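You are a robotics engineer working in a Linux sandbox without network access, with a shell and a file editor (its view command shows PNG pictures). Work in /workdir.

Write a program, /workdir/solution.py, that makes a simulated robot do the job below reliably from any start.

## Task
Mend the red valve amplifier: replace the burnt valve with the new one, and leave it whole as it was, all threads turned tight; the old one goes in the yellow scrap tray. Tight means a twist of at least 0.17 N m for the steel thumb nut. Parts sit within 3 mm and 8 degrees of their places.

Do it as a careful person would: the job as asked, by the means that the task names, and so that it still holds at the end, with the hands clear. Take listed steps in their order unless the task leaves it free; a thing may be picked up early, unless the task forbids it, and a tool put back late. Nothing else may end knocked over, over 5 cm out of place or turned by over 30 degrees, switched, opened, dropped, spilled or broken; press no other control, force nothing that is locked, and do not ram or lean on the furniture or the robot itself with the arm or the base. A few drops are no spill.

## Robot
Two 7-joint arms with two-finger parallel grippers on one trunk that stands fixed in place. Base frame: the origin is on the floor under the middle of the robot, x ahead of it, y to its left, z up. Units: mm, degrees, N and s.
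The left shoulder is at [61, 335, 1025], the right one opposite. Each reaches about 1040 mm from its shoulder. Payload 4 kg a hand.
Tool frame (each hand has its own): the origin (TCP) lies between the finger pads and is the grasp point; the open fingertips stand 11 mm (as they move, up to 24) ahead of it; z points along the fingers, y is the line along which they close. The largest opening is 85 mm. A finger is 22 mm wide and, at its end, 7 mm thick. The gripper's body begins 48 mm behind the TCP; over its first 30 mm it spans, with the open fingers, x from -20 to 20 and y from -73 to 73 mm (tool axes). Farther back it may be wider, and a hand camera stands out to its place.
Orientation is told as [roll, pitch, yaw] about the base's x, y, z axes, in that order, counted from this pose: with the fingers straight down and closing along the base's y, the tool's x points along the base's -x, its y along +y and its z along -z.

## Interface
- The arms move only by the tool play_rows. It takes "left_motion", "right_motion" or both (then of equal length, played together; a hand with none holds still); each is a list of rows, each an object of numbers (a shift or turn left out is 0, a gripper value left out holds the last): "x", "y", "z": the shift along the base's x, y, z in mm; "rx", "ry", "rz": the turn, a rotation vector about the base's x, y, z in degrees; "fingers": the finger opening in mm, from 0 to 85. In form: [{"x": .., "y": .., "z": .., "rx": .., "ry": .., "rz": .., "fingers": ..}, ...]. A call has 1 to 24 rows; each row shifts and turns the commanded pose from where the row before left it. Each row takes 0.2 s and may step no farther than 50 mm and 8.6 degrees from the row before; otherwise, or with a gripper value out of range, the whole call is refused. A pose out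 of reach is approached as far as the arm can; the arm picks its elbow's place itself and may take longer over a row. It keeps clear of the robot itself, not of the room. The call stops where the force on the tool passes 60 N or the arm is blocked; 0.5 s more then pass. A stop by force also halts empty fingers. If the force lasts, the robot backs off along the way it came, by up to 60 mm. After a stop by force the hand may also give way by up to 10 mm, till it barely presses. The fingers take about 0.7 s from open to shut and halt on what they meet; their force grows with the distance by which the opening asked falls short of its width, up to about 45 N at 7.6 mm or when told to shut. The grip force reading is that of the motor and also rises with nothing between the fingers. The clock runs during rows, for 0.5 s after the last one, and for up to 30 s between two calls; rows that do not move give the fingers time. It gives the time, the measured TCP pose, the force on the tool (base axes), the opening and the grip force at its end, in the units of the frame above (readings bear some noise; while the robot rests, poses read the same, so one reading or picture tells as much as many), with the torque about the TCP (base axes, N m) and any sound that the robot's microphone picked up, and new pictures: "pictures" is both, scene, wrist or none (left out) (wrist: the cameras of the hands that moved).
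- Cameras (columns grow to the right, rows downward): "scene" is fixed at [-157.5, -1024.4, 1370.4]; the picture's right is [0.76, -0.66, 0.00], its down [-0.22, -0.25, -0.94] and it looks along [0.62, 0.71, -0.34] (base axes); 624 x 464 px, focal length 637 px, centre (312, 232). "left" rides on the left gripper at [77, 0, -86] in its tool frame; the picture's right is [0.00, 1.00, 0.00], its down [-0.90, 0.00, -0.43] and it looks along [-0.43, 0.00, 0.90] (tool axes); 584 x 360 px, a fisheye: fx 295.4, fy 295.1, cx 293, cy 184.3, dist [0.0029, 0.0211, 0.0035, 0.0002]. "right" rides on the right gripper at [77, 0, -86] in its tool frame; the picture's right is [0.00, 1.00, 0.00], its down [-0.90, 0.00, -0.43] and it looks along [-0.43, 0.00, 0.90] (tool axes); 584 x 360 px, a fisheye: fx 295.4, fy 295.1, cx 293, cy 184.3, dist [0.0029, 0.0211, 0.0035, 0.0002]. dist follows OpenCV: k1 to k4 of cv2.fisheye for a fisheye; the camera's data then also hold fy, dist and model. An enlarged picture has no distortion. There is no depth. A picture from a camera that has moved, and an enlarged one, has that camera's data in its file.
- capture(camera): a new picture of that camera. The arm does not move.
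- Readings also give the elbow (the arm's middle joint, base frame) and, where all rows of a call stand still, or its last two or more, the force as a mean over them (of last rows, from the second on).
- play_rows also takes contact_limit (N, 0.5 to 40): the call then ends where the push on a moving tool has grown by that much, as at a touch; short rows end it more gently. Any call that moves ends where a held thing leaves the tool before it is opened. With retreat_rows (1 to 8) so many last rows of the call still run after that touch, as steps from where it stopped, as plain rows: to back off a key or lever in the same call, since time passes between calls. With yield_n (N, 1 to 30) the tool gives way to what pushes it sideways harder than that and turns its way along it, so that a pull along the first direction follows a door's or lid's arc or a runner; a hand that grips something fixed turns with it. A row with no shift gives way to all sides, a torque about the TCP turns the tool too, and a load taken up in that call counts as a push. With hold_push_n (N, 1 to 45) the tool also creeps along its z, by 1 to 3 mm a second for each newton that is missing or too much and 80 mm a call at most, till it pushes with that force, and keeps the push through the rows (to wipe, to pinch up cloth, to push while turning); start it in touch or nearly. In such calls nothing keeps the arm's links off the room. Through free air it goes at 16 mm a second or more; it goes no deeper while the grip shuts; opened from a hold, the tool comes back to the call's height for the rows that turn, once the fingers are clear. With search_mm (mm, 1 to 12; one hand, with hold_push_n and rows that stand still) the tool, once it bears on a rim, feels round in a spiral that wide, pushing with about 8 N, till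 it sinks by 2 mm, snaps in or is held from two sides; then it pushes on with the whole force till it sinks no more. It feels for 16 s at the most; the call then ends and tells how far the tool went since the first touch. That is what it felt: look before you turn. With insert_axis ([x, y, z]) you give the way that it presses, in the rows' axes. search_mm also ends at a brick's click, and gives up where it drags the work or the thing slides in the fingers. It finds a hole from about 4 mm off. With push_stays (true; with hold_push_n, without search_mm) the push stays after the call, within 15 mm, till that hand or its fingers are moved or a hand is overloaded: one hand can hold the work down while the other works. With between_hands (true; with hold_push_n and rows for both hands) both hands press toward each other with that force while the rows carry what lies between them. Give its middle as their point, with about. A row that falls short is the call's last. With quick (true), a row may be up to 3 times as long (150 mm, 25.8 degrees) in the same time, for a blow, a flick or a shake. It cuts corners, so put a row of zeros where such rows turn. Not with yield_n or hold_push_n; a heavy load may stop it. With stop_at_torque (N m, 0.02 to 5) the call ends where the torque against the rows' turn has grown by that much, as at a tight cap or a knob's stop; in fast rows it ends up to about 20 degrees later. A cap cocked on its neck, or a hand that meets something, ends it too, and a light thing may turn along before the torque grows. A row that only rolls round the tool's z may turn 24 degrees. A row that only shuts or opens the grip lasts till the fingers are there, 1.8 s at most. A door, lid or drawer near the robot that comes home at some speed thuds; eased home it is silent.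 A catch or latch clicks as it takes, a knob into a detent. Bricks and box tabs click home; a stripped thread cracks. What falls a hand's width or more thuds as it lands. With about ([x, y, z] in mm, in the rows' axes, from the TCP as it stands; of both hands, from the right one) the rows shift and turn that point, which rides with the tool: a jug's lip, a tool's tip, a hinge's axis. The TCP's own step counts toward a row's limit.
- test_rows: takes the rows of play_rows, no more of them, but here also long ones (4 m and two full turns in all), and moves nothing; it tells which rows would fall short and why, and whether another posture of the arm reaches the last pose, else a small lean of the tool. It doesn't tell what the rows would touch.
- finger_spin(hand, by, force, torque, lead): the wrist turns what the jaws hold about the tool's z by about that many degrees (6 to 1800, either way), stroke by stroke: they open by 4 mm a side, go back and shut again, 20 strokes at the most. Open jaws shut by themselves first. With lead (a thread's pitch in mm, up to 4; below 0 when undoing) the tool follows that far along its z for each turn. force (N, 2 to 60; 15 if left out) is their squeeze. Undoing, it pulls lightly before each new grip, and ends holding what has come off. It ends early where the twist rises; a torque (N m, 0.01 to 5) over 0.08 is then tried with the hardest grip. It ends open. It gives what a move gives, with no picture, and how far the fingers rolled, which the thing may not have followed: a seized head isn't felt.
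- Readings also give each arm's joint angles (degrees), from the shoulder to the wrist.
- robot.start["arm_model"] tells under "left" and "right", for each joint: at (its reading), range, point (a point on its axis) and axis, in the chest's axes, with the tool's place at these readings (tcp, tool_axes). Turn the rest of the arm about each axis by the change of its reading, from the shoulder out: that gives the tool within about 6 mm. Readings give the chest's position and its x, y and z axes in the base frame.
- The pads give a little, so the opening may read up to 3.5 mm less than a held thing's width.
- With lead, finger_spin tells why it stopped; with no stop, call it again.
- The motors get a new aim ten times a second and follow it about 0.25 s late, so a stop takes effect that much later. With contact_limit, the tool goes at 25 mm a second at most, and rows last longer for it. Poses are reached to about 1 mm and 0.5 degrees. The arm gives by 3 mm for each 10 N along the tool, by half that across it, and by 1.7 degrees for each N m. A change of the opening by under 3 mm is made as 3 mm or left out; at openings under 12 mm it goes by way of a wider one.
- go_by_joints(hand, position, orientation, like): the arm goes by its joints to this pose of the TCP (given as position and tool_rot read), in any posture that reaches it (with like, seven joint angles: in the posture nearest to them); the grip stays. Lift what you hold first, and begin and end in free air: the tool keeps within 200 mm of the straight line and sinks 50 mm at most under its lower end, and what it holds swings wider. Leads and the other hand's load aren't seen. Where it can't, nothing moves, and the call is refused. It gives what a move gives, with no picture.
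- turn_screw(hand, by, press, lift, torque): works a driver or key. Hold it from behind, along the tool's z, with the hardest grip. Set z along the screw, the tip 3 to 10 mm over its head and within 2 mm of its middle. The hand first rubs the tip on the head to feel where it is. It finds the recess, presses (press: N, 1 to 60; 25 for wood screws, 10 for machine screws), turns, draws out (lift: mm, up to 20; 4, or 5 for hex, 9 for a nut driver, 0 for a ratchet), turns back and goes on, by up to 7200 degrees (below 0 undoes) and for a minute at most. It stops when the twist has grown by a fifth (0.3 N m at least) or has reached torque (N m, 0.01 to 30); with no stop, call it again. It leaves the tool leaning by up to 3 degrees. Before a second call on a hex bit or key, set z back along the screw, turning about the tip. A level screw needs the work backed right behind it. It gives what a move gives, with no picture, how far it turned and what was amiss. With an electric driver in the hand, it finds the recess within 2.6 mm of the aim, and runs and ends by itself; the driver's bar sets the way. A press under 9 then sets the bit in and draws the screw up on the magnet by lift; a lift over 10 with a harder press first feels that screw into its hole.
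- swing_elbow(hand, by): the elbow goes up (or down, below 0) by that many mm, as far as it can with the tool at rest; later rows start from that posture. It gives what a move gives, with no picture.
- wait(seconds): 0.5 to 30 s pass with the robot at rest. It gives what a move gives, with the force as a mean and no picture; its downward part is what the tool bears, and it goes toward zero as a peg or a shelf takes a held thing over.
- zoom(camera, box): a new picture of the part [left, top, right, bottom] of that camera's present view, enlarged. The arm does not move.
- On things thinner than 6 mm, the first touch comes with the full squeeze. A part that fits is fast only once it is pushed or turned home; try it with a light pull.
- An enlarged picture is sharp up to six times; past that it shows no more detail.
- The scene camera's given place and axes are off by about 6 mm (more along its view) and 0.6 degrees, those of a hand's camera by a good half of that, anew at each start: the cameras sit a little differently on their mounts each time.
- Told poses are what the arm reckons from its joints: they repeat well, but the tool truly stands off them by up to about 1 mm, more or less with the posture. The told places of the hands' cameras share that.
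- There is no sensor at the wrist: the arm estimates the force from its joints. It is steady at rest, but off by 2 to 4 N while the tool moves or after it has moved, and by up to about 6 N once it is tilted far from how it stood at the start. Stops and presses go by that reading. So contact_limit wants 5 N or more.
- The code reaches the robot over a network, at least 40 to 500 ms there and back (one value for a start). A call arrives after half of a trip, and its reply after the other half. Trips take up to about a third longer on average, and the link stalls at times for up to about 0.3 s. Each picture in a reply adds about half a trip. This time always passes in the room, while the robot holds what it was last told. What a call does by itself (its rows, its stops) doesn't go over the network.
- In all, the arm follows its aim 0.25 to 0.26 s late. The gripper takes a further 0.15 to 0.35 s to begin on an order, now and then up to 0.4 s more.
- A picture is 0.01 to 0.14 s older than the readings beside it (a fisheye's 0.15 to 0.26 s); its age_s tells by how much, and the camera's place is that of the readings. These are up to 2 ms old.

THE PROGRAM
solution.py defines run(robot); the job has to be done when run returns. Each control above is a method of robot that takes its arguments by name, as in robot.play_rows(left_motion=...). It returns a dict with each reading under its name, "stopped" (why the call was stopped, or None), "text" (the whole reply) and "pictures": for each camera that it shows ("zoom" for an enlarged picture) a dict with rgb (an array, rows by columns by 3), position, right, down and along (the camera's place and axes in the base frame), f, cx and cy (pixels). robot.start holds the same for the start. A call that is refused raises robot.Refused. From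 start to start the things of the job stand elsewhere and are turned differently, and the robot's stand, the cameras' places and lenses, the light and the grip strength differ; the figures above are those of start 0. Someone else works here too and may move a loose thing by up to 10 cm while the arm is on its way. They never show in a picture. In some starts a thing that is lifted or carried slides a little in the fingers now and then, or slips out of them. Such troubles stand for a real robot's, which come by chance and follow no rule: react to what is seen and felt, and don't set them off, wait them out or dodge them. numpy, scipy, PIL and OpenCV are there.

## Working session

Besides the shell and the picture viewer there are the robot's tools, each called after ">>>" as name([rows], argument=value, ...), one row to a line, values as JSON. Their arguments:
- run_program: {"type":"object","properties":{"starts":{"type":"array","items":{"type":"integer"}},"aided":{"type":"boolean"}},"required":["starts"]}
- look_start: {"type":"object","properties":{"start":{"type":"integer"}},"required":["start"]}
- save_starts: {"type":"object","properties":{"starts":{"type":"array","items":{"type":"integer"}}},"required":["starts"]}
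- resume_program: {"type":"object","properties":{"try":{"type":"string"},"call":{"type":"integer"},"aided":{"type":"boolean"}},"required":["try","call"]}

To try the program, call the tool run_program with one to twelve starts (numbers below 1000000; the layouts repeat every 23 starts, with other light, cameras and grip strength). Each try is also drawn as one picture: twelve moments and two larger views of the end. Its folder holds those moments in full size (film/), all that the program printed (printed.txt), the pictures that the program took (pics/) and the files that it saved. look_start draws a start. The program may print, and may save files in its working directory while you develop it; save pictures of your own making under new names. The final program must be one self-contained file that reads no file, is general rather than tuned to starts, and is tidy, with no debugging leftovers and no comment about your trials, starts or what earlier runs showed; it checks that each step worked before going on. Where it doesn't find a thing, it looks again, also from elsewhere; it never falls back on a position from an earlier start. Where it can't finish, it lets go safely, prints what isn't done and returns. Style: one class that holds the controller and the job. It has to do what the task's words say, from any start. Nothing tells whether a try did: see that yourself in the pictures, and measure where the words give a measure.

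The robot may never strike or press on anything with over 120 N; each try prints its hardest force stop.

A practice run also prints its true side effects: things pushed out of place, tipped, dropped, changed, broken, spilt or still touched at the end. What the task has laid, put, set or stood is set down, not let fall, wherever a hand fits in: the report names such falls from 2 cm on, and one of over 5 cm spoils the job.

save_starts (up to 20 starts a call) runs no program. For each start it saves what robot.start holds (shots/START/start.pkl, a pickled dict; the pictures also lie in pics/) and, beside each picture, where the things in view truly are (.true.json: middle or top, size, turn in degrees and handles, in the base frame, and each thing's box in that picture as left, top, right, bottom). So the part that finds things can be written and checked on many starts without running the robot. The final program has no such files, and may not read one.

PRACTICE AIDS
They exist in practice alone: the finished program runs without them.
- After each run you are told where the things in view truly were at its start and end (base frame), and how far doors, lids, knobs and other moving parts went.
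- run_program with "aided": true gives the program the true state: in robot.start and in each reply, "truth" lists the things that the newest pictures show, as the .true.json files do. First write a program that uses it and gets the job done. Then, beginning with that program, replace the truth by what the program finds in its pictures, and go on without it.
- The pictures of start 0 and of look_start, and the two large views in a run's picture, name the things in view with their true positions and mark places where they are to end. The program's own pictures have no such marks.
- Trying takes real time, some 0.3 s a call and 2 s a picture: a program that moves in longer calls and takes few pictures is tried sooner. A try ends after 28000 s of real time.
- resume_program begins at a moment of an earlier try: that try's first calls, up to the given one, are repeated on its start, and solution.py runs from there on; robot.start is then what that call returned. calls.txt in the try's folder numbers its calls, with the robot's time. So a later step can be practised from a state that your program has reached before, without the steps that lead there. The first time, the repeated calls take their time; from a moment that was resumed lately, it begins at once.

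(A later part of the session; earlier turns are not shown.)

```bash
cd /workdir && sed -n 400,760p src/p4_job.py
```

```text
        near = norm(self.ground - middle(self.amplifier), axis=2) < 450
        bare, blue, yellow = np.zeros((3,) + near.shape, bool)
        for view in views:
            shown, bright, warm, golden = tints(view, self.ground)
            shown &= norm(self.ground - where(view.pose), axis=2) < 2 * (view.pose[2, 3] - self.table)
            wood = shown & near & (bright > 70) & (abs(warm - .3) < .2) & (abs(golden - .5) < .4)
            bright, warm, golden = (values - np.median(values[wood]) for values in (np.log(bright + 5), warm, golden))
            bare |= shown & (bright > -.75) & (abs(warm) < .17) & (abs(golden + .05) < .3)
            blue |= shown & (bright > -1.2) & (warm + golden < -1.2)
            yellow |= shown & (bright > -.6) & (golden > .35) & (warm < 0)
        labels, _ = ndimage.label(ndimage.binary_opening(ndimage.median_filter(bare, 3), iterations=2))
        self.margins = 5 * ndimage.distance_transform_edt(labels == np.bincount(labels[labels > 0]).argmax())
        self.outline = cv2.convexHull(self.ground[self.margins > 0][:, :2].astype(np.float32))
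        labels, count = ndimage.label(ndimage.binary_opening(blue & (self.margins == 0), iterations=2))
        for label in range(1, count + 1):
            (x, y), (a, b), angle = cv2.minAreaRect(self.ground[labels == label][:, :2].astype(np.float32))
            cloth = Kind([Solid(0, 0, a / 2 + 5, b / 2 + 5, 0, 65)], (0, 0, 0), max(a, b) / 2, [])
            self.add('cloth', cloth, pose=shift(x, y, self.table) @ turn('z', angle))
        yellowness = ndimage.gaussian_filter(1. * yellow, 10)
        return self.ground[np.unravel_index(np.argmax(yellowness), yellowness.shape)]

    def margin(self, points):
        """How far points lie inside the bare part of the table."""
        cells = np.round((points[..., :2] - self.ground[0, 0, :2]) / 5).astype(int).clip(0, len(self.margins) - 1)
        return self.margins[cells[..., 1], cells[..., 0]]

    def parking(self, thing, hands):
        """The aim of putting a thing on a free place of the table within reach of one of the hands."""
        kind = thing.kind
        if kind is GUARD:
            stances = headings(15)
        elif kind is NUT and tilt(thing.pose) < 135:
            stances = headings(30)
        else:
            stances = kind.stances[kind is NUT][0][::3]
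        spots = self.ground[::7, ::7][self.margins[::7, ::7] > 30]
        spots = spots[np.min([norm(spots - self.shoulders[hand], axis=1) for hand in hands], 0) < 765]
        goals = (frame(position=spots)[:, None] @ stances).reshape(-1, 4, 4)
        outline = body_points([part._replace(top=part.foot) for part in kind.solids])
        margin = self.margin(place(goals, outline)).min(1)
        goals, margin = goals[margin > 25], margin[margin > 25]
        gap = self.gap(place(goals, outline), self.others(thing)).min(1)
        worth = np.minimum(gap, 100) / 40 + np.minimum(margin, 80) / 40 - norm(where(goals) - middle(thing), axis=1) / 250
        if kind is GUARD:
            worth -= abs(wrapped(heading(goals[:, :3, 0]) - heading(thing.pose[:3, 0]))) / 90
        return Aim(goals[gap > 25], self.hands, kind.grips, worth[gap > 25])

    # ------------------------------------------------------------ taking and putting

    def best_grasp(self, thing, aim):
        """The hand, the spin of a thing and the grip that take it best for an aim, or None."""
        kind, best, choice = thing.kind, -np.inf, None
        for hand in aim.hands:
            take = self.merit(hand, thing.pose @ kind.spins[:, None] @ aim.grips, kind)
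            usable = np.flatnonzero(take.max(0) > -np.inf)
            pose, thing.pose = thing.pose, None
            put = self.merit(hand, aim.goals[:, None] @ aim.grips[usable], kind) + np.reshape(aim.worth, (-1, 1))
            thing.pose = pose
            for index, total in zip(usable, take.max(0)[usable] + put.max(0, initial=-np.inf)):
                if total > best:
                    best, choice = total, (hand, kind.spins[take[:, index].argmax()], aim.grips[index])
        return choice

    def take(self, thing, aim):
        choice = self.best_grasp(thing, aim)
        if choice is None:
            raise RuntimeError(f'there is no way to take the {thing.name}')
        hand, spin, grip = choice
        self.grasp(thing, hand, thing.pose @ spin @ grip)
        self.lift(thing, thing.pose @ spin)

    def grasp(self, thing, hand, pose):
        """Come down over a thing and shut the fingers on it."""
        self.use(hand)
        self.travel(shift(z=thing.kind.lift) @ pose)
        self.check(self.amplifier if thing.seated else thing, middle(thing))
        self.fingers(thing.kind.width + 12)
        self.descend(shift(z=35) @ pose, 8)
        self.settle(shift(z=35) @ pose)
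        if self.descend(pose, 4) > 3:
            raise RuntimeError(f'the fingers met something on their way down to the {thing.name}')
        self.fingers(0)
        if abs(self.state[hand + '_width'] - thing.kind.width) > 4:
            raise RuntimeError(f'the fingers missed the {thing.name}')

    def lift(self, thing, pose):
        """Lift the gripped thing from its pose."""
        tool = self.here()
        offset = place(inv(tool) @ pose, thing.kind.middle)[1]
        self.held, self.grip = thing, inv(pose) @ tool @ shift(y=offset)
        thing.origin, thing.seated, thing.hand = pose, False, self.hand
        self.glide(shift(z=24) @ tool, 4)
        self.glide(shift(z=thing.kind.lift) @ tool, 15)

    def lower(self, aim, near=12):
        """Bring the held thing down onto the best goal of an aim; gives that goal."""
        thing, poses = self.held, aim.goals @ self.grip
        merit = self.merit(self.hand, poses, thing.kind) + aim.worth
        merit -= [norm(between(self.here(), pose)[3:]) / 360 for pose in poses]
        if merit.max(initial=-np.inf) == -np.inf:
            raise RuntimeError(f'there is no way to put the {thing.name} down')
        goal = aim.goals[merit.argmax()]
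        self.travel(shift(z=thing.kind.lift) @ goal @ self.grip)
        thing.origin = goal
        base = self.base(place(goal, thing.kind.middle))
        if base:
            self.check(base, where(goal))
        self.inspect()
        self.settle(shift(z=thing.kind.lift) @ goal @ self.grip)
        if self.descend(shift(z=near) @ goal @ self.grip, 8) < 3:
            self.settle(shift(z=near) @ goal @ self.grip)
            self.descend(shift(z=-8) @ goal @ self.grip, 2.5)
        return goal

    def too_high(self, goal):
        return middle(self.held)[2] - place(goal, self.held.kind.middle)[2]

    def feel_in(self, width):
        """Feel round with the held thing, which bears on a rim, till it sinks in."""
        self.play([{}] * 4, hold_push_n=8, search_mm=width, insert_axis=[0, 0, -1])

    def release(self):
        kind, self.held = self.held.kind, None
        self.fingers(kind.width + 12)
        self.rise(kind.lift)

    def set_down(self, aim):
        goal = self.lower(aim)
        if self.too_high(goal) > 6:
            self.margins[norm(self.ground - where(goal), axis=2) < self.held.kind.size] = 0
            raise RuntimeError(f'something is in the way of the {self.held.name}')
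        self.release()

    def fetch(self, thing, aim):
        """Have a thing in hand for an aim, making it easier to take first where that is needed."""
        if self.held is thing:
            return
        for _ in range(3):
            self.locate(thing, thing.hand)
            if self.best_grasp(thing, aim):
                break
            shunt = self.holder_aside(aim) if thing is self.new and not self.holder.hand else None
            shunted, shunt = (self.holder, shunt) if shunt else (thing, self.parking(thing, aim.hands))
            self.take(shunted, shunt)
            self.set_down(shunt)
        self.take(thing, aim)

    def holder_aside(self, aim):
        """The aim of moving the holder a little, so that the new valve can be taken for its aim; or None."""
        home, options = self.holder.pose, []
        for aside in where(headings(30) @ shift(x=30)):
            self.holder.pose = shift(*aside) @ home
            gap = self.gap(place(self.holder.pose, body_points(HOLDER.solids)), self.others(self.holder)).min()
            if gap > 4 and self.best_grasp(self.new, aim):
                options.append((self.holder.pose, gap / 10))
        self.holder.pose = home
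        if options:
            goals, worth = map(np.array, zip(*options))
            return Aim(goals, self.hands, HOLDER.grips, worth)

    def park(self, thing):
        """Put a thing on a free place of the table."""
        if self.held is not thing:
            if thing.seated:
                self.locate(self.amplifier, focus=where(thing.seat))
            else:
                self.locate(thing, thing.hand)
                if self.base(middle(thing)) is None and tilt(thing.pose) < 10:
                    return
            self.take(thing, self.parking(thing, self.hands))
        self.set_down(self.parking(thing, [self.hand]))

    # ------------------------------------------------------------ the thumb nuts

    def nut_grasp(self, nut):
        """Look at a nut's stud; gives the hand and its pose, in the middle of a stroke, that turn the nut best."""
        def best(hands):
            poses = self.amplifier.pose @ nut.seat @ shift(z=THREAD) @ NUT.grips[:2]
            strokes = poses[:, None] @ turn('z', np.array([-STROKE, 0, STROKE]) / 2)
            ease = {(hand, index): self.ease(hand, strokes[index]).min() for hand in hands for index in range(2)}
            hand, index = max(ease, key=ease.get)
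            return hand, poses[index]

        hand, _ = best([self.hand] if self.held else self.hands)
        self.locate(self.amplifier, hand, where(nut.seat))
        return best([hand])

    def strokes(self, nut, sense, count):
        """Turn the gripped nut by so many strokes; sense 1 tightens. With none, turn it to a stroke's end."""
        onward = [{'rz': -sense * STROKE / 3, 'z': -sense * .25}] * 3
        back = [{key: -value for key, value in row.items()} for row in onward]
        stroke = [{'fingers': NUT.width + 8.}] + back + [{'fingers': 0.}] + onward
        stopped = self.play(stroke * count or [{'rz': -sense * STROKE / 4}] * 2)
        nut.strokes -= sense * count
        if stopped or abs(self.state[self.hand + '_width'] - NUT.width) > 4:
            raise RuntimeError(f'the {nut.name} cannot be turned: {stopped}')

    def comes_off(self, nut):
        """Whether the gripped nut follows a light pull; it is then lifted."""
        height = self.here()[2, 3]
        self.play([{'z': 4.}, {}, {}])
        if self.here()[2, 3] - height > 2.5:
            self.lift(nut, self.here() @ inv(NUT.grips[0]))
            return True
        self.play([{'z': -4.}])

    def remove_nut(self, nut):
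        if nut.seated:
            self.grasp(nut, *self.nut_grasp(nut))
            self.strokes(nut, -1, 0)
            for _ in range(30):
                self.strokes(nut, -1, 3)
                if self.comes_off(nut):
                    break
            else:
                raise RuntimeError(f'the {nut.name} does not come off')
        self.park(nut)

    def fit_nut(self, nut):
        hand, pose = self.nut_grasp(nut)
        if nut.seated:
            self.grasp(nut, hand, pose)
        else:
            self.start_nut(nut, Aim((pose @ inv(NUT.grips[0]))[None], [hand], NUT.grips[:1]))
        self.strokes(nut, 1, 0)
        self.strokes(nut, 1, 6)
        if self.comes_off(nut):
            nut.strokes += 6
            raise RuntimeError(f'the thread of the {nut.name} did not catch')
        self.tighten(nut)
        self.rise(NUT.lift)

    def start_nut(self, nut, aim):
        """Set a nut on its stud and keep it gripped."""
        self.fetch(nut, aim)
        goal = self.lower(aim, near=14)
        if self.too_high(goal) > 3:
            self.feel_in(5)
        if self.too_high(goal) > 3.5 or norm(where(nut.pose) - where(goal)) > 7:
            raise RuntimeError(f'the {nut.name} missed its stud')
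        self.held, nut.seated, nut.pose = None, True, self.amplifier.pose @ nut.seat

    def tighten(self, nut):
        """Run a nut down till it has borne a firm twist twice; the twist is what is gone once the fingers open."""
        firm = 0
        for _ in range(50):
            self.strokes(nut, 1, 3 if nut.strokes > 6 and not firm else 1)
            twist = self.state[self.hand + '_ft_torque'][2]
            self.fingers(NUT.width + 8)
            firm = firm + 1 if twist - self.state[self.hand + '_ft_torque'][2] > TIGHT else 0
            if firm == 2:
                return
        raise RuntimeError(f'the {nut.name} does not get tight')

    # ------------------------------------------------------------ the valves and the guard

    def scrapped(self):
        """Whether the burnt valve is seen to lie in the tray."""
        self.locate(self.tray)
        if self.burnt.seated or self.held:
            return False
        self.locate(self.burnt)
        return self.base(middle(self.burnt)) is self.tray and middle(self.burnt)[2] < self.table + 26

    def scrap_valve(self):
        if self.scrapped():
            return
        aim = Aim(self.tray.pose @ shift(z=TRAY_FLOOR) @ VALVE.stances[0][0], self.hands, VALVE.grips)
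        if self.burnt.seated:
            self.locate(self.amplifier, self.nearest_hand(middle(self.tray)), where(SOCKET))
            self.take(self.burnt, aim)
        self.fetch(self.burnt, aim)
        self.set_down(aim)
        if not self.scrapped():
            raise RuntimeError('the burnt valve is not in the tray')

    def fit_valve(self):
        self.locate(self.amplifier, self.nearest_hand(middle(self.new)), where(SOCKET))
        aim = Aim(self.amplifier.pose @ SOCKET @ VALVE.spins, self.hands, VALVE.grips)
        self.fetch(self.new, aim)
        self.heard = ''
        goal = self.lower(aim, near=20)
        if self.too_high(goal) > 8:
            self.feel_in(5)
        if self.too_high(goal) < 8 and 'snap' not in self.heard:
            self.play([{'z': -1.}] * 20, contact_limit=26)
        if 'snap' not in self.heard.rpartition('pop')[2]:
            raise RuntimeError('the new valve did not go home')
        self.release()
        if 'snap' not in self.heard.rpartition('pop')[2]:
            raise RuntimeError('the new valve came out again')
        self.new.seated, self.new.pose = True, self.amplifier.pose @ SOCKET

    def fit_guard(self):
        self.locate(self.amplifier, self.guard.hand)
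        aim = Aim(self.amplifier.pose[None], self.hands, GUARD.grips)
        self.fetch(self.guard, aim)
        goal = self.lower(aim, near=24)
        if 5 < self.too_high(goal) < 18:
            self.feel_in(4)
        if self.too_high(goal) > 5:
            raise RuntimeError('the guard missed its studs')
        self.release()
        self.locate(self.guard, self.hand)
        if norm(middle(self.guard) - place(goal, GUARD.middle)) > 6:
            raise RuntimeError('the guard does not sit on its studs')
        self.guard.seated = True

    # ------------------------------------------------------------ the job

    def recover(self, start_over):
        """Get clear after a mishap; a thing in hand is kept unless the step is to start over."""
        if self.hand is None:
            return
        if self.held is None:
            self.fingers(min(self.state[self.hand + '_width'] + 12, 85))
        self.rise(self.held.kind.lift if self.held else 50)
        if self.held and (start_over or self.held is self.holder):
            self.park(self.held)

    def persist(self, step, *arguments):
        for attempt in range(9):
            try:
                if attempt:
                    self.recover(attempt % 3 == 0)
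                step(*arguments)
                return True
            except (RuntimeError, self.robot.Refused) as mishap:
                print(f'{mishap}')
        return False

    def steps(self):
        return [('look over the table', self.survey),
                *((f'take off the {nut.name}', self.remove_nut, nut) for nut in self.nuts),
                ('take off the guard', self.park, self.guard),
                ('lay the burnt valve in the tray', self.scrap_valve),
                ('fit the new valve', self.fit_valve),
                ('put the guard back', self.fit_guard),
                *((f'screw the {nut.name} tight', self.fit_nut, nut) for nut in self.nuts)]

    def finish(self):
        if self.held:
            self.park(self.held)
        if self.hand:
            self.travel(self.rest(self.hand))

    def run(self):
        steps = self.steps()
        while steps and self.persist(*steps[0][1:]):
            steps.pop(0)
        self.persist(self.finish)
        print('Not done: ' + '; '.join(step[0] for step in steps) if steps else 'The amplifier is mended.')


def run(robot):
    Repair(robot).run()
```

```bash
cd /workdir && cat dev/hooks.py dev/off.py dev/dry.py dev/pre.py sv.py; nproc
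```

```text
# ================= dev hooks
import pickle, time, builtins, traceback, os
np.set_printoptions(precision=1, suppress=True, linewidth=200)
_log = open('log.txt', 'a', buffering=1)
def log(*a): _log.write(' '.join(map(str, a)) + '\n')
def print(*a):
    log('!!', *a)
    if a[0].startswith(('Not done', 'The amp')): builtins.print(a[0][:50])
NAMES = {'amplifier': 'red valve amplifier', 'guard': 'black valve guard', 'right thumb nut': 'steel thumb nut', 'left thumb nut': 'steel thumb nut', 'burnt valve': 'burnt valve', 'new valve': 'new valve', 'valve holder': 'wooden valve holder', 'scrap tray': 'yellow scrap tray'}
CENTRE = {'amplifier': (0, 29, 3), 'guard': (0, 0, 44), 'valve holder': (0, 0, 12.5), 'scrap tray': (0, 0, 15)}
class Dev(Repair):
    calls = 0; npic = 0; events = []
    def error(s, thing):
        if thing.pose is None: return None
        c = place(thing.pose, CENTRE.get(thing.name, thing.kind.middle))
        T = [t for t in s.state.get('truth') or [] if t['name'] == NAMES.get(thing.name) and 'centre' in t]
        if not T: return c
        t = min(T, key=lambda t: norm(c - t['centre']))
        return f"at {c} err {c - t['centre']} yaw {heading(thing.pose[:3, 0]):.1f}/{t['yaw']} tilt {tilt(thing.pose):.1f}/{t['tilt']}"
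    def call(s, control, **a):
        before = s.state[(s.hand or 'left') + '_joint angles']
        try: r = super().call(control, **a)
        finally:
            s.calls += 1
            if s.state.get('stopped') and control not in ('zoom', 'capture'): log('    stop', s.state['stopped'].split(';')[0].replace('the force on the tool changed by as much as was asked', 'touch')[8:120], where(s.here()), s.state[s.hand + '_contact_force'], s.state['time_s'])
        if r.get('heard'): log('    heard', r['heard'], s.state['time_s'])
        if control == 'go_by_joints': log('    jump', np.round(before), np.round(s.state[s.hand + '_joint angles']))
        return r
    def picture(s, *a):
        v = super().picture(*a); v.n = s.npic; s.npic += 1
        os.makedirs('v', exist_ok=True)
        p = dict(v.lens); p['rgb'] = cv2.imencode('.png', p['rgb'])[1]
        pickle.dump(dict(pic=p, pose=v.pose, tool=s.here(), hand=s.hand, width=s.state[s.hand + '_width'], truth=s.state.get('truth'), held=s.held and s.held.name, grip=s.grip,
                         things={t.name: (t.pose, t.seated) for t in s.things}), open(f'v/{v.n}.pkl', 'wb'))
        return v
    def fitted(s, *a, **k):
        r = super().fitted(*a, **k); s.fits.append(round(float(r[0]), 2)); return r
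    fits = []
    def spot(s, thing, views, centre, radius):
        t = time.process_time(); r = super().spot(thing, views, centre, radius)
        log(f'  spot {thing.name} r{radius} {s.hand} views', [v.n for v in views], r, s.fits, s.error(thing), f'cpu {time.process_time() - t:.1f}'); s.fits = []
        return r
    def inspect(s):
        g = s.grip
        before = s.held.pose; super().inspect(); after = s.held.pose
        s.held.pose = before; e0 = s.error(s.held); s.held.pose = after
        log('  inspect', s.held.name, 'view', s.npic - 1, s.fits, 'change', between(inv(g), inv(s.grip)), '\n     was', e0, '\n     now', s.error(s.held)); s.fits = []
    def calibrate(s, hand, target):
        super().calibrate(hand, target); log('  calibrate', hand, between(frame(), s.mounts[hand]), s.error(s.guard))
    def best_grasp(s, thing, aim):
        t = time.process_time(); r = super().best_grasp(thing, aim)
        if r: g = r[2]; log('  grasp', thing.name, r[0], 'lean', round(180 - tilt(g)), 'camera', 'top' if g[2, 0] > 0 else 'below', 'h', round(place(g, [0, 0, 16])[2]), 'tool lean', round(180 - tilt(thing.pose @ r[1] @ g)), f'cpu {time.process_time() - t:.1f}')
        else: log('  no grasp', thing.name)
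        return r
    def check(s, thing, target):
        try: super().check(thing, target)
        finally: log('  check', thing.name, 'view', s.npic - 1, s.fits, s.error(thing)); s.fits = []
    def lower(s, *a, **k):
        r = super().lower(*a, **k); log('  lowered', s.held.name, round(s.too_high(r), 1), where(r), 'joints', np.round(s.state[s.hand + '_joint angles']), 't', s.state['time_s']); return r
    def feel_in(s, w):
        a = s.here(); t = s.state['time_s']; super().feel_in(w); log('  felt', between(a, s.here()), 'F', s.state[s.hand + '_contact_force'], 'dt', round(s.state['time_s'] - t))
    def lift(s, thing, pose):
        log('  lift', thing.name, s.hand, 'strokes', thing.strokes, 'width', s.state[s.hand + '_width'], 'force', s.state[s.hand + '_grasp_force'], 'joints', np.round(s.state[s.hand + '_joint angles']), 't', s.state['time_s']); super().lift(thing, pose)
    def release(s):
        log('  release', s.held.name, middle(s.held), 'F', s.state[s.hand + '_contact_force']); super().release()
    def tighten(s, nut):
        s.tw = []
        try: super().tighten(nut)
        finally: log('  tighten', ' '.join(s.tw), 'z', round(s.here()[2, 3], 1)); s.tw = None
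        s.picture(middle(nut), 40); log('  tight', s.error(nut))
    tw = None
    def fingers(s, o):
        T = s.state[s.hand + '_ft_torque'][2]; w = s.state[s.hand + '_width']; super().fingers(o)
        if s.tw is not None: s.tw.append(f"{min(n.strokes for n in s.nuts if n.seated and norm(middle(n) - where(s.here())) < 60)}:{T - s.state[s.hand + '_ft_torque'][2]:.2f}")
    def persist(s, step, *a):
        s.fits = []
        log(f"== {step.__name__} {[t.name for t in a]} t {s.state['time_s']} cpu {time.process_time():.0f} wall {time.time() - s.t0:.0f}")
        s.save(step.__name__)
        return super().persist(step, *a)
    def save(s, tag):
        d = {k: v for k, v in s.__dict__.items() if k not in ('robot', 'state', 'lenses')}
        pickle.dump(dict(d, time=s.state['time_s'], lenses={h: dict(l) for h, l in s.lenses.items()}, shoulders=s.shoulders, kinds=None,
                         things=[dict(vars(t), kind=None if t.name != 'cloth' else [tuple(p) for p in t.kind.solids]) for t in s.things], **{k: None for k in ('amplifier', 'guard', 'nuts', 'burnt', 'new', 'holder', 'tray', 'held')}), open(f'state{s.stepno}.pkl', 'wb'))
        s.stepno += 1
    stepno = 0
    def restore(s, path):
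        d = pickle.load(open(path, 'rb'))
        for k in ('mounts', 'hands', 'hand', 'table', 'ground', 'margins', 'outline', 'lenses', 'cameras', 'stepno'): setattr(s, k, d.get(k))
        for k, t in enumerate(d['things']):
            if t['name'] == 'cloth': s.add('cloth', Kind([Solid(*p) for p in t['kind']], (0, 0, 0), 100, []), pose=t['pose'])
            else: vars(s.things[k]).update({a: b for a, b in t.items() if a != 'kind'})
    def steps(s): return super().steps()[s.stepno:LAST]
def run(robot):
    if RESUME:
        d = pickle.load(open(RESUME, 'rb')); robot.start.setdefault('pictures', {}).update(d['lenses'])
        if 'arm_model' not in robot.start: robot.start['arm_model'] = {h: {'point': [0, d['shoulders'][h] - robot.start['chest position']]} for h in HANDS}
    j = Dev(robot); j.t0 = time.time()
    if RESUME: j.restore(RESUME)
    try: j.run()
    except Exception: log('!! CRASH', traceback.format_exc()); builtins.print('CRASH')
    log('end', j.state['time_s'], 'wall', round(time.time() - j.t0))
"""offline helpers: rebuild a Repair from saved views"""
import sys, pickle, types, glob, os, time
import numpy as np, cv2
src = ''.join(open(f'/workdir/src/{n}.py').read() for n in ('p0_head', 'p1_geometry', 'p2_parts', 'p3_vision', 'p4_job'))
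exec(compile(src, '/workdir/solution.py', 'exec'))
np.set_printoptions(precision=2, suppress=True, linewidth=200)
def load(run, n):
    d = pickle.load(open(f'/workdir/runs/{run}/v/{n}.pkl', 'rb'))
    d['pic']['rgb'] = cv2.imdecode(d['pic']['rgb'], 1)
    sp = hand_spheres(d['width'])
    v = as_view(d['pic'], inv(camera_pose(d['pic'])) @ d['pose'], np.c_[place(d['tool'], sp[:, :3]), sp[:, 3]]); v.d = d; v.n = n
    return v
class Fake:
    Refused = KeyError
    def __init__(s, n=0): s.start = pickle.load(open(f'/workdir/shots/{n}/start.pkl', 'rb'))
def job(run, step, view=None):
    j = Repair(Fake()); d = pickle.load(open(f'/workdir/runs/{run}/state{step}.pkl', 'rb'))
    for k, v in d.items():
        if v is not None and k not in ('things', 'time'): setattr(j, k, v)
    for k, t in enumerate(d['things']):
        if t['name'] == 'cloth': j.add('cloth', Kind([Solid(*p) for p in t['kind']], (0, 0, 0), 100, []), pose=t['pose'])
        else: vars(j.things[k]).update({a: b for a, b in t.items() if a != 'kind'})
    if view is not None:
        for t in j.things:
            if t.name != 'cloth': t.pose, t.seated = view.d['things'][t.name]
    return j
def truth(v, name): return [t for t in v.d['truth'] or [] if name in t['name']]
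def draw(v, items, gamma=.7):
    im = (255 * (v.image[..., ::-1] / 255) ** gamma).astype(np.uint8).copy()
    for solids, pose, col in items:
        _, p, _ = sight(v, solids, pose, [])
        for u in image_of(v, p): cv2.circle(im, (int(u[0]), int(u[1])), 1, col, -1)
    c = np.zeros((584, 584, 3), np.uint8); c[:im.shape[0], :im.shape[1]] = im[:584, :584]
    cv2.putText(c, str(v.n), (4, 16), 0, .55, (0, 255, 255), 1)
    return c
def montage(ims, cols, scale=1):
    ims = [cv2.resize(i, None, fx=scale, fy=scale, interpolation=cv2.INTER_AREA) for i in ims]
    while len(ims) % cols: ims.append(0 * ims[0])
    cv2.imwrite('/tmp/m.png', np.vstack([np.hstack(ims[i:i + cols]) for i in range(0, len(ims), cols)]))
"""kinematic dry run of the planning from a saved state: dry.py RUN [RUN..]"""
exec(open('/workdir/dev/off.py').read())
class Dry(Repair):
    verbose = True
    def setup(s):
        s.poses = {h: s.rest(h) for h in HANDS}; s.robot.test_rows = s.test_rows; s.pulls = 0; s.sync(); s.nrows = 0; s.minroom = {}
    def sync(s):
        for h in HANDS:
            s.state[h + '_position'] = where(s.poses[h]); s.state[h + '_tool_rot'] = Rotation.from_matrix(s.poses[h][:3, :3] @ DOWN).as_euler('xyz', degrees=True)
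            s.state[h + '_joint angles'] = [0, 20, 0, 0, 0, 20, 0]
    def step(s, p, r):
        v = [r.get(k, 0) for k in ROW_KEYS]
        return frame(Rotation.from_rotvec(v[3:], degrees=True).as_matrix() @ p[:3, :3], where(p) + v[:3])
    def test_rows(s, **k):
        p = s.poses[s.hand]; last = None
        for r in list(k.values())[0]:
            p = s.step(p, r); j = posture(s.hand, s.shoulders[s.hand], p, 25)[0]
            if last is not None and abs(j - last)[[4, 6]].max() > 200 or abs(j[5]) > 117: return {'text': 'short'}
            last = j
        return {'text': ''}
    def call(s, control, **a):
        h = s.hand; stopped = None
        if control == 'go_by_joints':
            s.poses[h] = frame(Rotation.from_euler('xyz', a['orientation'], degrees=True).as_matrix() @ DOWN, a['position']); s.say('jump')
        if control == 'play_rows':
            for r in a[h + '_motion']:
                assert norm([r.get(k, 0) for k in 'xyz']) <= 50 and (norm([r.get(k, 0) for k in ('rx', 'ry', 'rz')]) <= 8.6 or abs(r['rz']) <= 24 and not r.get('rx')), r
                p = s.step(s.poses[h], r); s.nrows += 1
                if r == {'z': 4.}: s.pulls += 1
                if r == {'z': 4.} and not (s.stepname == 'remove_nut' and s.pulls % 11 == 0) or r == {'z': -4.}: continue
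                if 'contact_limit' in a and s.held and (p @ inv(s.grip))[2, 3] < s.held.origin[2, 3] - 1:
                    stopped = 'touch'; s.heard += 'snap'; break
                s.poses[h] = p
                if 'fingers' in r:
                    s.state[h + '_width'] = r['fingers'] or s.target.kind.width
                    s.state[h + '_ft_torque'] = [0, 0, .4 if not r['fingers'] and s.target.strokes <= 0 else 0]
        s.sync()
        if s.held: s.held.pose = s.here() @ inv(s.grip)
        return {'stopped': stopped}
    def say(s, *a):
        if s.verbose: print('  ', *a)
    def picture(s, *a): return None
    def spot(s, *a): return True
    def fitted(s, kind, pose, *a): return (0 if kind is VALVE and not s.held and a[0] == [None, None] else 1), pose
    def grasp(s, thing, hand, pose):
        s.target = thing; s.say('take', thing.name, hand, where(pose), 'lean', round(180 - tilt(pose)), 'ease', s.ease(hand, pose).round()); super().grasp(thing, hand, pose)
    def release(s):
        s.say('put', s.held.name, middle(s.held), 'lean', round(180 - tilt(s.here())), 'ease', s.ease(s.hand, s.here()).round()); super().release()
    def persist(s, step, *a):
        s.stepname = step.__name__; return super().persist(step, *a)
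    def steps(s): return super().steps()[1:]
def dry(run, edit=None, verbose=True):
    j = job(run, 1); j.__class__ = Dry; j.verbose = verbose; j.setup()
    if edit: edit(j)
    t = time.time(); j.run(); print(run, 'rows', j.nrows, 'cpu', round(time.time() - t, 1)); return j
if __name__ == '__main__':
    for run in sys.argv[1:]: dry(run)
def begin(robot, hand):
    d = pickle.load(open(RESUME, 'rb')); robot.start.setdefault('pictures', {}).update(d['lenses'])
    if 'arm_model' not in robot.start: robot.start['arm_model'] = {h: {'point': [0, d['shoulders'][h] - robot.start['chest position']]} for h in HANDS}
    j = Dev(robot); j.t0 = time.time(); j.restore(RESUME); j.hand = hand
    return j
"""sv.py RUN cols scale gamma idx... : montage of saved views -> /tmp/m.png"""
import sys,pickle,cv2,numpy as np
run,cols,scale,gamma=sys.argv[1],int(sys.argv[2]),float(sys.argv[3]),float(sys.argv[4])
ims=[]
for i in sys.argv[5:]:
    r=run
    if ':' in i: r,i=i.split(':')
    d=pickle.load(open(f'/workdir/runs/{r}/v/{i}.pkl','rb'))
    im=cv2.imdecode(d['pic']['rgb'],1)[...,::-1]
    im=(255*(im/255.)**gamma).astype(np.uint8)
    c=np.zeros((584,584,3),np.uint8); c[:im.shape[0],:im.shape[1]]=im[:584,:584]
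    c=cv2.resize(c,None,fx=scale,fy=scale,interpolation=cv2.INTER_AREA)
    cv2.putText(c,str(i),(4,16),0,.55,(0,255,255),1); ims.append(c)
while len(ims)%cols: ims.append(0*ims[0])
cv2.imwrite('/tmp/m.png',np.vstack([np.hstack(ims[i:i+cols]) for i in range(0,len(ims),cols)]))
2
```

```bash
cd /workdir && ls runs | tail -15; for k in 10 18; do echo "--- $k"; cut -c1-220 runs/021_start$k/log.txt | head -50; done
```

```text
018_start3
019_start0
020_start0
021_start1
021_start10
021_start12
021_start14
021_start16
021_start17
021_start18
021_start21
021_start4
021_start6
021_start7
021_start9
--- 10
== survey [] t 0.0 cpu 0 wall 0
    jump [  20.   18.   56.   79.  -15.   91. -145.] [-52.  21. -49.  97.  24.  51. -20.]
  spot amplifier r130 right views [0, 1] True [0.84, 0.19, 0.23, 0.15, 0.14] at [ 548.8 -389.9  800.1] err [-1.2  2.1  1.1] yaw -142.8/-143.0 tilt 0.0/0 cpu 3.7
    jump [-67. -26. -72. 120.   0.  43. -16.] [-54.  12. -98. 119.  52.  67. -74.]
  spot amplifier r25 right views [2, 3] True [0.78] at [ 549.3 -390.   800.6] err [-0.7  2.   1.6] yaw -142.8/-143.0 tilt 0.0/0 cpu 0.2
  calibrate right [ 1.5 -0.9  2.9 -0.1  0.1 -0.2] at [ 532.2 -368.7  840.6] err [0.2 0.3 0.6] yaw -142.7/-143.0 tilt 0.0/0
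    jump [-107.   -7. -123.  114.   32.   66. -105.] [ -39.   14.  -76.  114.   47.   83. -127.]
!! it found no way there; nothing moved
    jump [  2. -56.  55. 112.  24.  74.  34.] [-52.  21. -49.  97.  24.  51. -20.]
    jump [-33.  -3. -62. 120.  37.  52. -57.] [-53.  12. -96. 119.  52.  67. -74.]
  spot amplifier r25 right views [8, 9] True [0.8] at [ 549.7 -392.2  799. ] err [-0.3 -0.2 -0. ] yaw -142.6/-143.0 tilt 0.0/0 cpu 0.2
  calibrate right [ 0.8 -1.7  3.6 -0.1  0.2 -0.3] at [ 532.8 -368.6  839.8] err [ 0.8  0.4 -0.2] yaw -142.6/-143.0 tilt 0.0/0
    jump [-105.   -8. -120.  114.   32.   65. -104.] [ -39.   15.  -75.  114.   47.   83. -128.]
!! it found no way there; nothing moved
    jump [  2. -56.  55. 112.  24.  75.  35.] [-52.  22. -49.  97.  24.  51. -19.]
    jump [-31.  -2. -62. 120.  39.  54. -60.] [-53.  12. -97. 119.  53.  66. -74.]
  spot amplifier r25 right views [14, 15] True [0.78] at [ 550.5 -391.8  798.3] err [ 0.5  0.2 -0.7] yaw -142.5/-143.0 tilt 0.0/0 cpu 0.2
  calibrate right [ 1.  -1.9  3.7 -0.1  0.2 -0.3] at [ 532.7 -368.9  839.5] err [ 0.7  0.1 -0.5] yaw -142.6/-143.0 tilt 0.0/0
    jump [-110.   -6. -126.  114.   33.   66. -106.] [ -38.   15.  -75.  114.   47.   83. -127.]
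!! it found no way there; nothing moved
    jump [  2. -56.  55. 112.  25.  75.  35.] [-53.  21. -49.  97.  24.  50. -19.]
    jump [-31.  -2. -62. 120.  39.  54. -60.] [-54.  12. -97. 119.  52.  66. -74.]
  spot amplifier r25 right views [20, 21] True [0.78] at [ 550.6 -392.1  798. ] err [ 0.6 -0.1 -1. ] yaw -142.5/-143.0 tilt 0.0/0 cpu 0.2
  calibrate right [ 1.1 -2.1  4.1 -0.1  0.2 -0.2] at [ 532.7 -368.8  839.1] err [ 0.7  0.2 -0.9] yaw -142.6/-143.0 tilt 0.0/0
    jump [-111.   -6. -128.  115.   33.   66. -106.] [ -39.   15.  -76.  114.   47.   82. -127.]
!! it found no way there; nothing moved
    jump [  2. -56.  55. 112.  25.  74.  35.] [-52.  21. -49.  97.  24.  51. -19.]
    jump [-30.  -2. -61. 120.  39.  53. -59.] [-52.  12. -96. 119.  52.  66. -74.]
  spot amplifier r25 right views [26, 27] True [0.79] at [ 550.5 -392.1  797.5] err [ 0.5 -0.1 -1.5] yaw -142.6/-143.0 tilt 0.0/0 cpu 0.2
  calibrate right [ 1.1 -1.8  4.2 -0.1  0.2 -0.2] at [ 532.4 -368.9  839.2] err [ 0.4  0.1 -0.8] yaw -142.6/-143.0 tilt 0.0/0
    jump [ -98.  -10. -112.  114.   29.   64. -102.] [ -40.   15.  -76.  114.   47.   82. -127.]
!! it found no way there; nothing moved
    jump [  2. -56.  55. 112.  25.  74.  34.] [-52.  21. -48.  97.  23.  50. -19.]
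    jump [-30.  -2. -61. 120.  39.  54. -60.] [-53.  12. -97. 119.  52.  67. -74.]
  spot amplifier r25 right views [32, 33] True [0.8] at [ 550.3 -392.1  797.6] err [ 0.3 -0.1 -1.4] yaw -142.6/-143.0 tilt 0.0/0 cpu 0.2
  calibrate right [ 0.9 -2.4  4.1 -0.2  0.2 -0.2] at [ 532.8 -368.8  839. ] err [ 0.8  0.2 -1. ] yaw -142.6/-143.0 tilt 0.0/0
    jump [ -96.  -10. -109.  114.   28.   64. -100.] [ -40.   14.  -76.  114.   47.   82. -127.]
!! it found no way there; nothing moved
    jump [  3. -56.  55. 112.  25.  75.  35.] [-52.  21. -49.  97.  24.  51. -19.]
    jump [-32.  -3. -62. 120.  38.  53. -59.] [-53.  12. -97. 119.  52.  66. -74.]
  spot amplifier r25 right views [38, 39] True [0.78] at [ 550.6 -391.9  797.6] err [ 0.6  0.1 -1.4] yaw -142.6/-143.0 tilt 0.0/0 cpu 0.2
  calibrate right [ 0.9 -2.3  4.2 -0.2  0.2 -0.1] at [ 532.8 -368.6  839.1] err [ 0.8  0.4 -0.9] yaw -142.7/-143.0 tilt 0.0/0
    jump [ -97.  -10. -111.  114.   29.   64. -102.] [ -39.   15.  -76.  114.   47.   83. -128.]
!! it found no way there; nothing moved
    jump [  2. -56.  55. 112.  25.  74.  34.] [-52.  21. -49.  97.  24.  50. -19.]
    jump [-31.  -2. -61. 120.  39.  54. -60.] [-53.  12. -96. 119.  52.  66. -74.]
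  spot amplifier r25 right views [44, 45] True [0.79] at [ 550.4 -392.2  797.4] err [ 0.4 -0.2 -1.6] yaw -142.7/-143.0 tilt 0.0/0 cpu 0.2
  calibrate right [ 1.  -2.7  4.4 -0.2  0.2 -0.1] at [ 533.1 -369.   838.9] err [ 1.1  0.  -1.1] yaw -142.7/-143.0 tilt 0.0/0
    jump [ -96.  -11. -108.  114.   27.   63.  -99.] [ -40.   14.  -76.  114.   47.   82. -127.]
!! it found no way there; nothing moved
--- 18
== survey [] t 0.0 cpu 0 wall 0
    jump [ -18.    8.   21.   95.   -3.   77. -140.] [-53.  21. -49.  98.  23.  50. -19.]
    jump [-43. -31. -55. 127.   4.  50. -25.] [ -68.   18. -127.  127.   49.   79.  -89.]
  spot amplifier r130 right views [0, 1] True [0.82, 0.24, 0.13, 0.17, 0.1] at [ 479.2 -394.7  800.3] err [-1.8  1.3  1.3] yaw -144.9/-145.0 tilt 0.0/0 cpu 3.9
  spot amplifier r25 right views [2, 3] True [0.73] at [ 478.9 -394.7  801.3] err [-2.1  1.3  2.3] yaw -144.8/-145.0 tilt 0.0/0 cpu 0.2
  calibrate right [ 1.2 -2.4  3.5 -0.1 -0.2  0. ] at [ 464.7 -371.5  840.7] err [-0.3 -0.5  0.7] yaw -144.9/-145.0 tilt 0.0/0
    jump [-121.    1. -147.  119.   35.   75. -119.] [ -52.   11.  -91.  118.   40.   85. -133.]
!! it found no way there; nothing moved
    jump [ -66.   13. -108.  112.   41.   94. -129.] [-54.  22. -51.  97.  24.  51. -20.]
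    jump [-44. -26. -58. 125.   9.  48. -30.] [ -66.   16. -122.  125.   50.   76.  -84.]
  spot amplifier r25 right views [8, 9] True [0.75] at [ 481.3 -395.3  799. ] err [ 0.3  0.7 -0. ] yaw -144.9/-145.0 tilt 0.0/0 cpu 0.2
  calibrate right [ 1.1 -2.9  4.7 -0.1 -0.2  0.1] at [ 465.2 -371.4  839.4] err [ 0.2 -0.4 -0.6] yaw -145.1/-145.0 tilt 0.0/0
    jump [-106.    0. -133.  119.   35.   76. -120.] [ -53.   11.  -92.  119.   41.   84. -133.]
!! it found no way there; nothing moved
    jump [ -65.   12. -106.  112.   40.   94. -128.] [-54.  21. -51.  98.  24.  50. -19.]
    jump [-43. -26. -58. 125.   9.  48. -30.] [ -66.   16. -122.  125.   50.   75.  -84.]
  spot amplifier r25 right views [14, 15] True [0.77] at [ 482.  -395.1  797.7] err [ 1.   0.9 -1.3] yaw -145.0/-145.0 tilt 0.0/0 cpu 0.2
  calibrate right [ 1.1 -2.7  5.5 -0.  -0.3  0.2] at [ 465.3 -371.4  839. ] err [ 0.3 -0.4 -1. ] yaw -145.1/-145.0 tilt 0.0/0
    jump [-108.    0. -134.  119.   35.   75. -120.] [ -51.   11.  -91.  119.   41.   85. -134.]
!! it found no way there; nothing moved
    jump [ -66.   12. -107.  112.   40.   94. -129.] [-54.  21. -50.  97.  24.  51. -19.]
    jump [-43. -26. -58. 126.   8.  48. -29.] [ -66.   16. -122.  125.   50.   75.  -84.]
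  spot amplifier r25 right views [20, 21] True [0.77] at [ 481.9 -394.8  797.2] err [ 0.9  1.2 -1.8] yaw -145.1/-145.0 tilt 0.0/0 cpu 0.2
  calibrate right [ 1.1 -2.9  5.5 -0.  -0.2  0.3] at [ 465.5 -371.5  838.7] err [ 0.5 -0.5 -1.3] yaw -145.2/-145.0 tilt 0.0/0
    jump [-107.    0. -134.  119.   35.   75. -120.] [ -52.   11.  -92.  119.   41.   85. -134.]
!! it found no way there; nothing moved
    jump [ -66.   12. -107.  112.   40.   94. -128.] [-54.  21. -51.  98.  24.  50. -20.]
    jump [-44. -25. -59. 125.   9.  48. -30.] [ -66.   16. -122.  125.   50.   75.  -84.]
  spot amplifier r25 right views [26, 27] True [0.77] at [ 482.2 -395.2  797. ] err [ 1.2  0.8 -2. ] yaw -145.2/-145.0 tilt 0.0/0 cpu 0.2
  calibrate right [ 1.1 -3.   5.8 -0.  -0.3  0.2] at [ 465.4 -371.6  838.6] err [ 0.4 -0.6 -1.4] yaw -145.2/-145.0 tilt 0.0/0
    jump [-107.    0. -134.  120.   35.   75. -120.] [ -52.   11.  -91.  119.   41.   85. -134.]
!! it found no way there; nothing moved
    jump [ -65.   12. -107.  112.   41.   94. -129.] [-54.  21. -50.  98.  24.  50. -19.]
    jump [-43. -25. -58. 125.   9.  48. -30.] [ -66.   16. -122.  125.   51.   75.  -85.]
  spot amplifier r25 right views [32, 33] True [0.77] at [ 482.2 -395.1  796.9] err [ 1.2  0.9 -2.1] yaw -145.1/-145.0 tilt 0.0/0 cpu 0.2
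  calibrate right [ 1.  -3.   5.8 -0.  -0.3  0.3] at [ 465.7 -371.5  838.4] err [ 0.7 -0.5 -1.6] yaw -145.2/-145.0 tilt 0.0/0
    jump [-107.    0. -134.  119.   35.   75. -120.] [ -51.   11.  -90.  119.   41.   84. -134.]
!! it found no way there; nothing moved
    jump [ -66.   13. -108.  112.   41.   94. -129.] [-53.  21. -50.  98.  24.  50. -20.]
    jump [-43. -26. -58. 126.   8.  47. -29.] [ -66.   16. -121.  125.   51.   76.  -85.]
  spot amplifier r25 right views [38, 39] True [0.75] at [ 482.5 -395.2  796.9] err [ 1.5  0.8 -2.1] yaw -145.2/-145.0 tilt 0.0/0 cpu 0.2
  calibrate right [ 1.4 -3.1  6.  -0.  -0.3  0.3] at [ 465.7 -371.6  838.4] err [ 0.7 -0.6 -1.6] yaw -145.2/-145.0 tilt 0.0/0
    jump [-107.    0. -134.  119.   35.   75. -120.] [ -51.   11.  -91.  119.   41.   85. -134.]
!! it found no way there; nothing moved
    jump [ -66.   12. -107.  112.   40.   94. -129.] [-53.  21. -50.  98.  24.  50. -20.]
    jump [-44. -26. -58. 125.   8.  48. -28.] [ -66.   16. -121.  125.   51.   75.  -85.]
  spot amplifier r25 right views [44, 45] True [0.76] at [ 482.4 -394.9  796.5] err [ 1.4  1.1 -2.5] yaw -145.2/-145.0 tilt 0.0/0 cpu 0.2
  calibrate right [ 1.3 -3.   6.3 -0.  -0.3  0.3] at [ 465.6 -371.4  838.3] err [ 0.6 -0.4 -1.7] yaw -145.2/-145.0 tilt 0.0/0
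    jump [-108.    1. -135.  120.   35.   75. -120.] [ -50.   11.  -90.  119.   41.   85. -134.]
!! it found no way there; nothing moved
```

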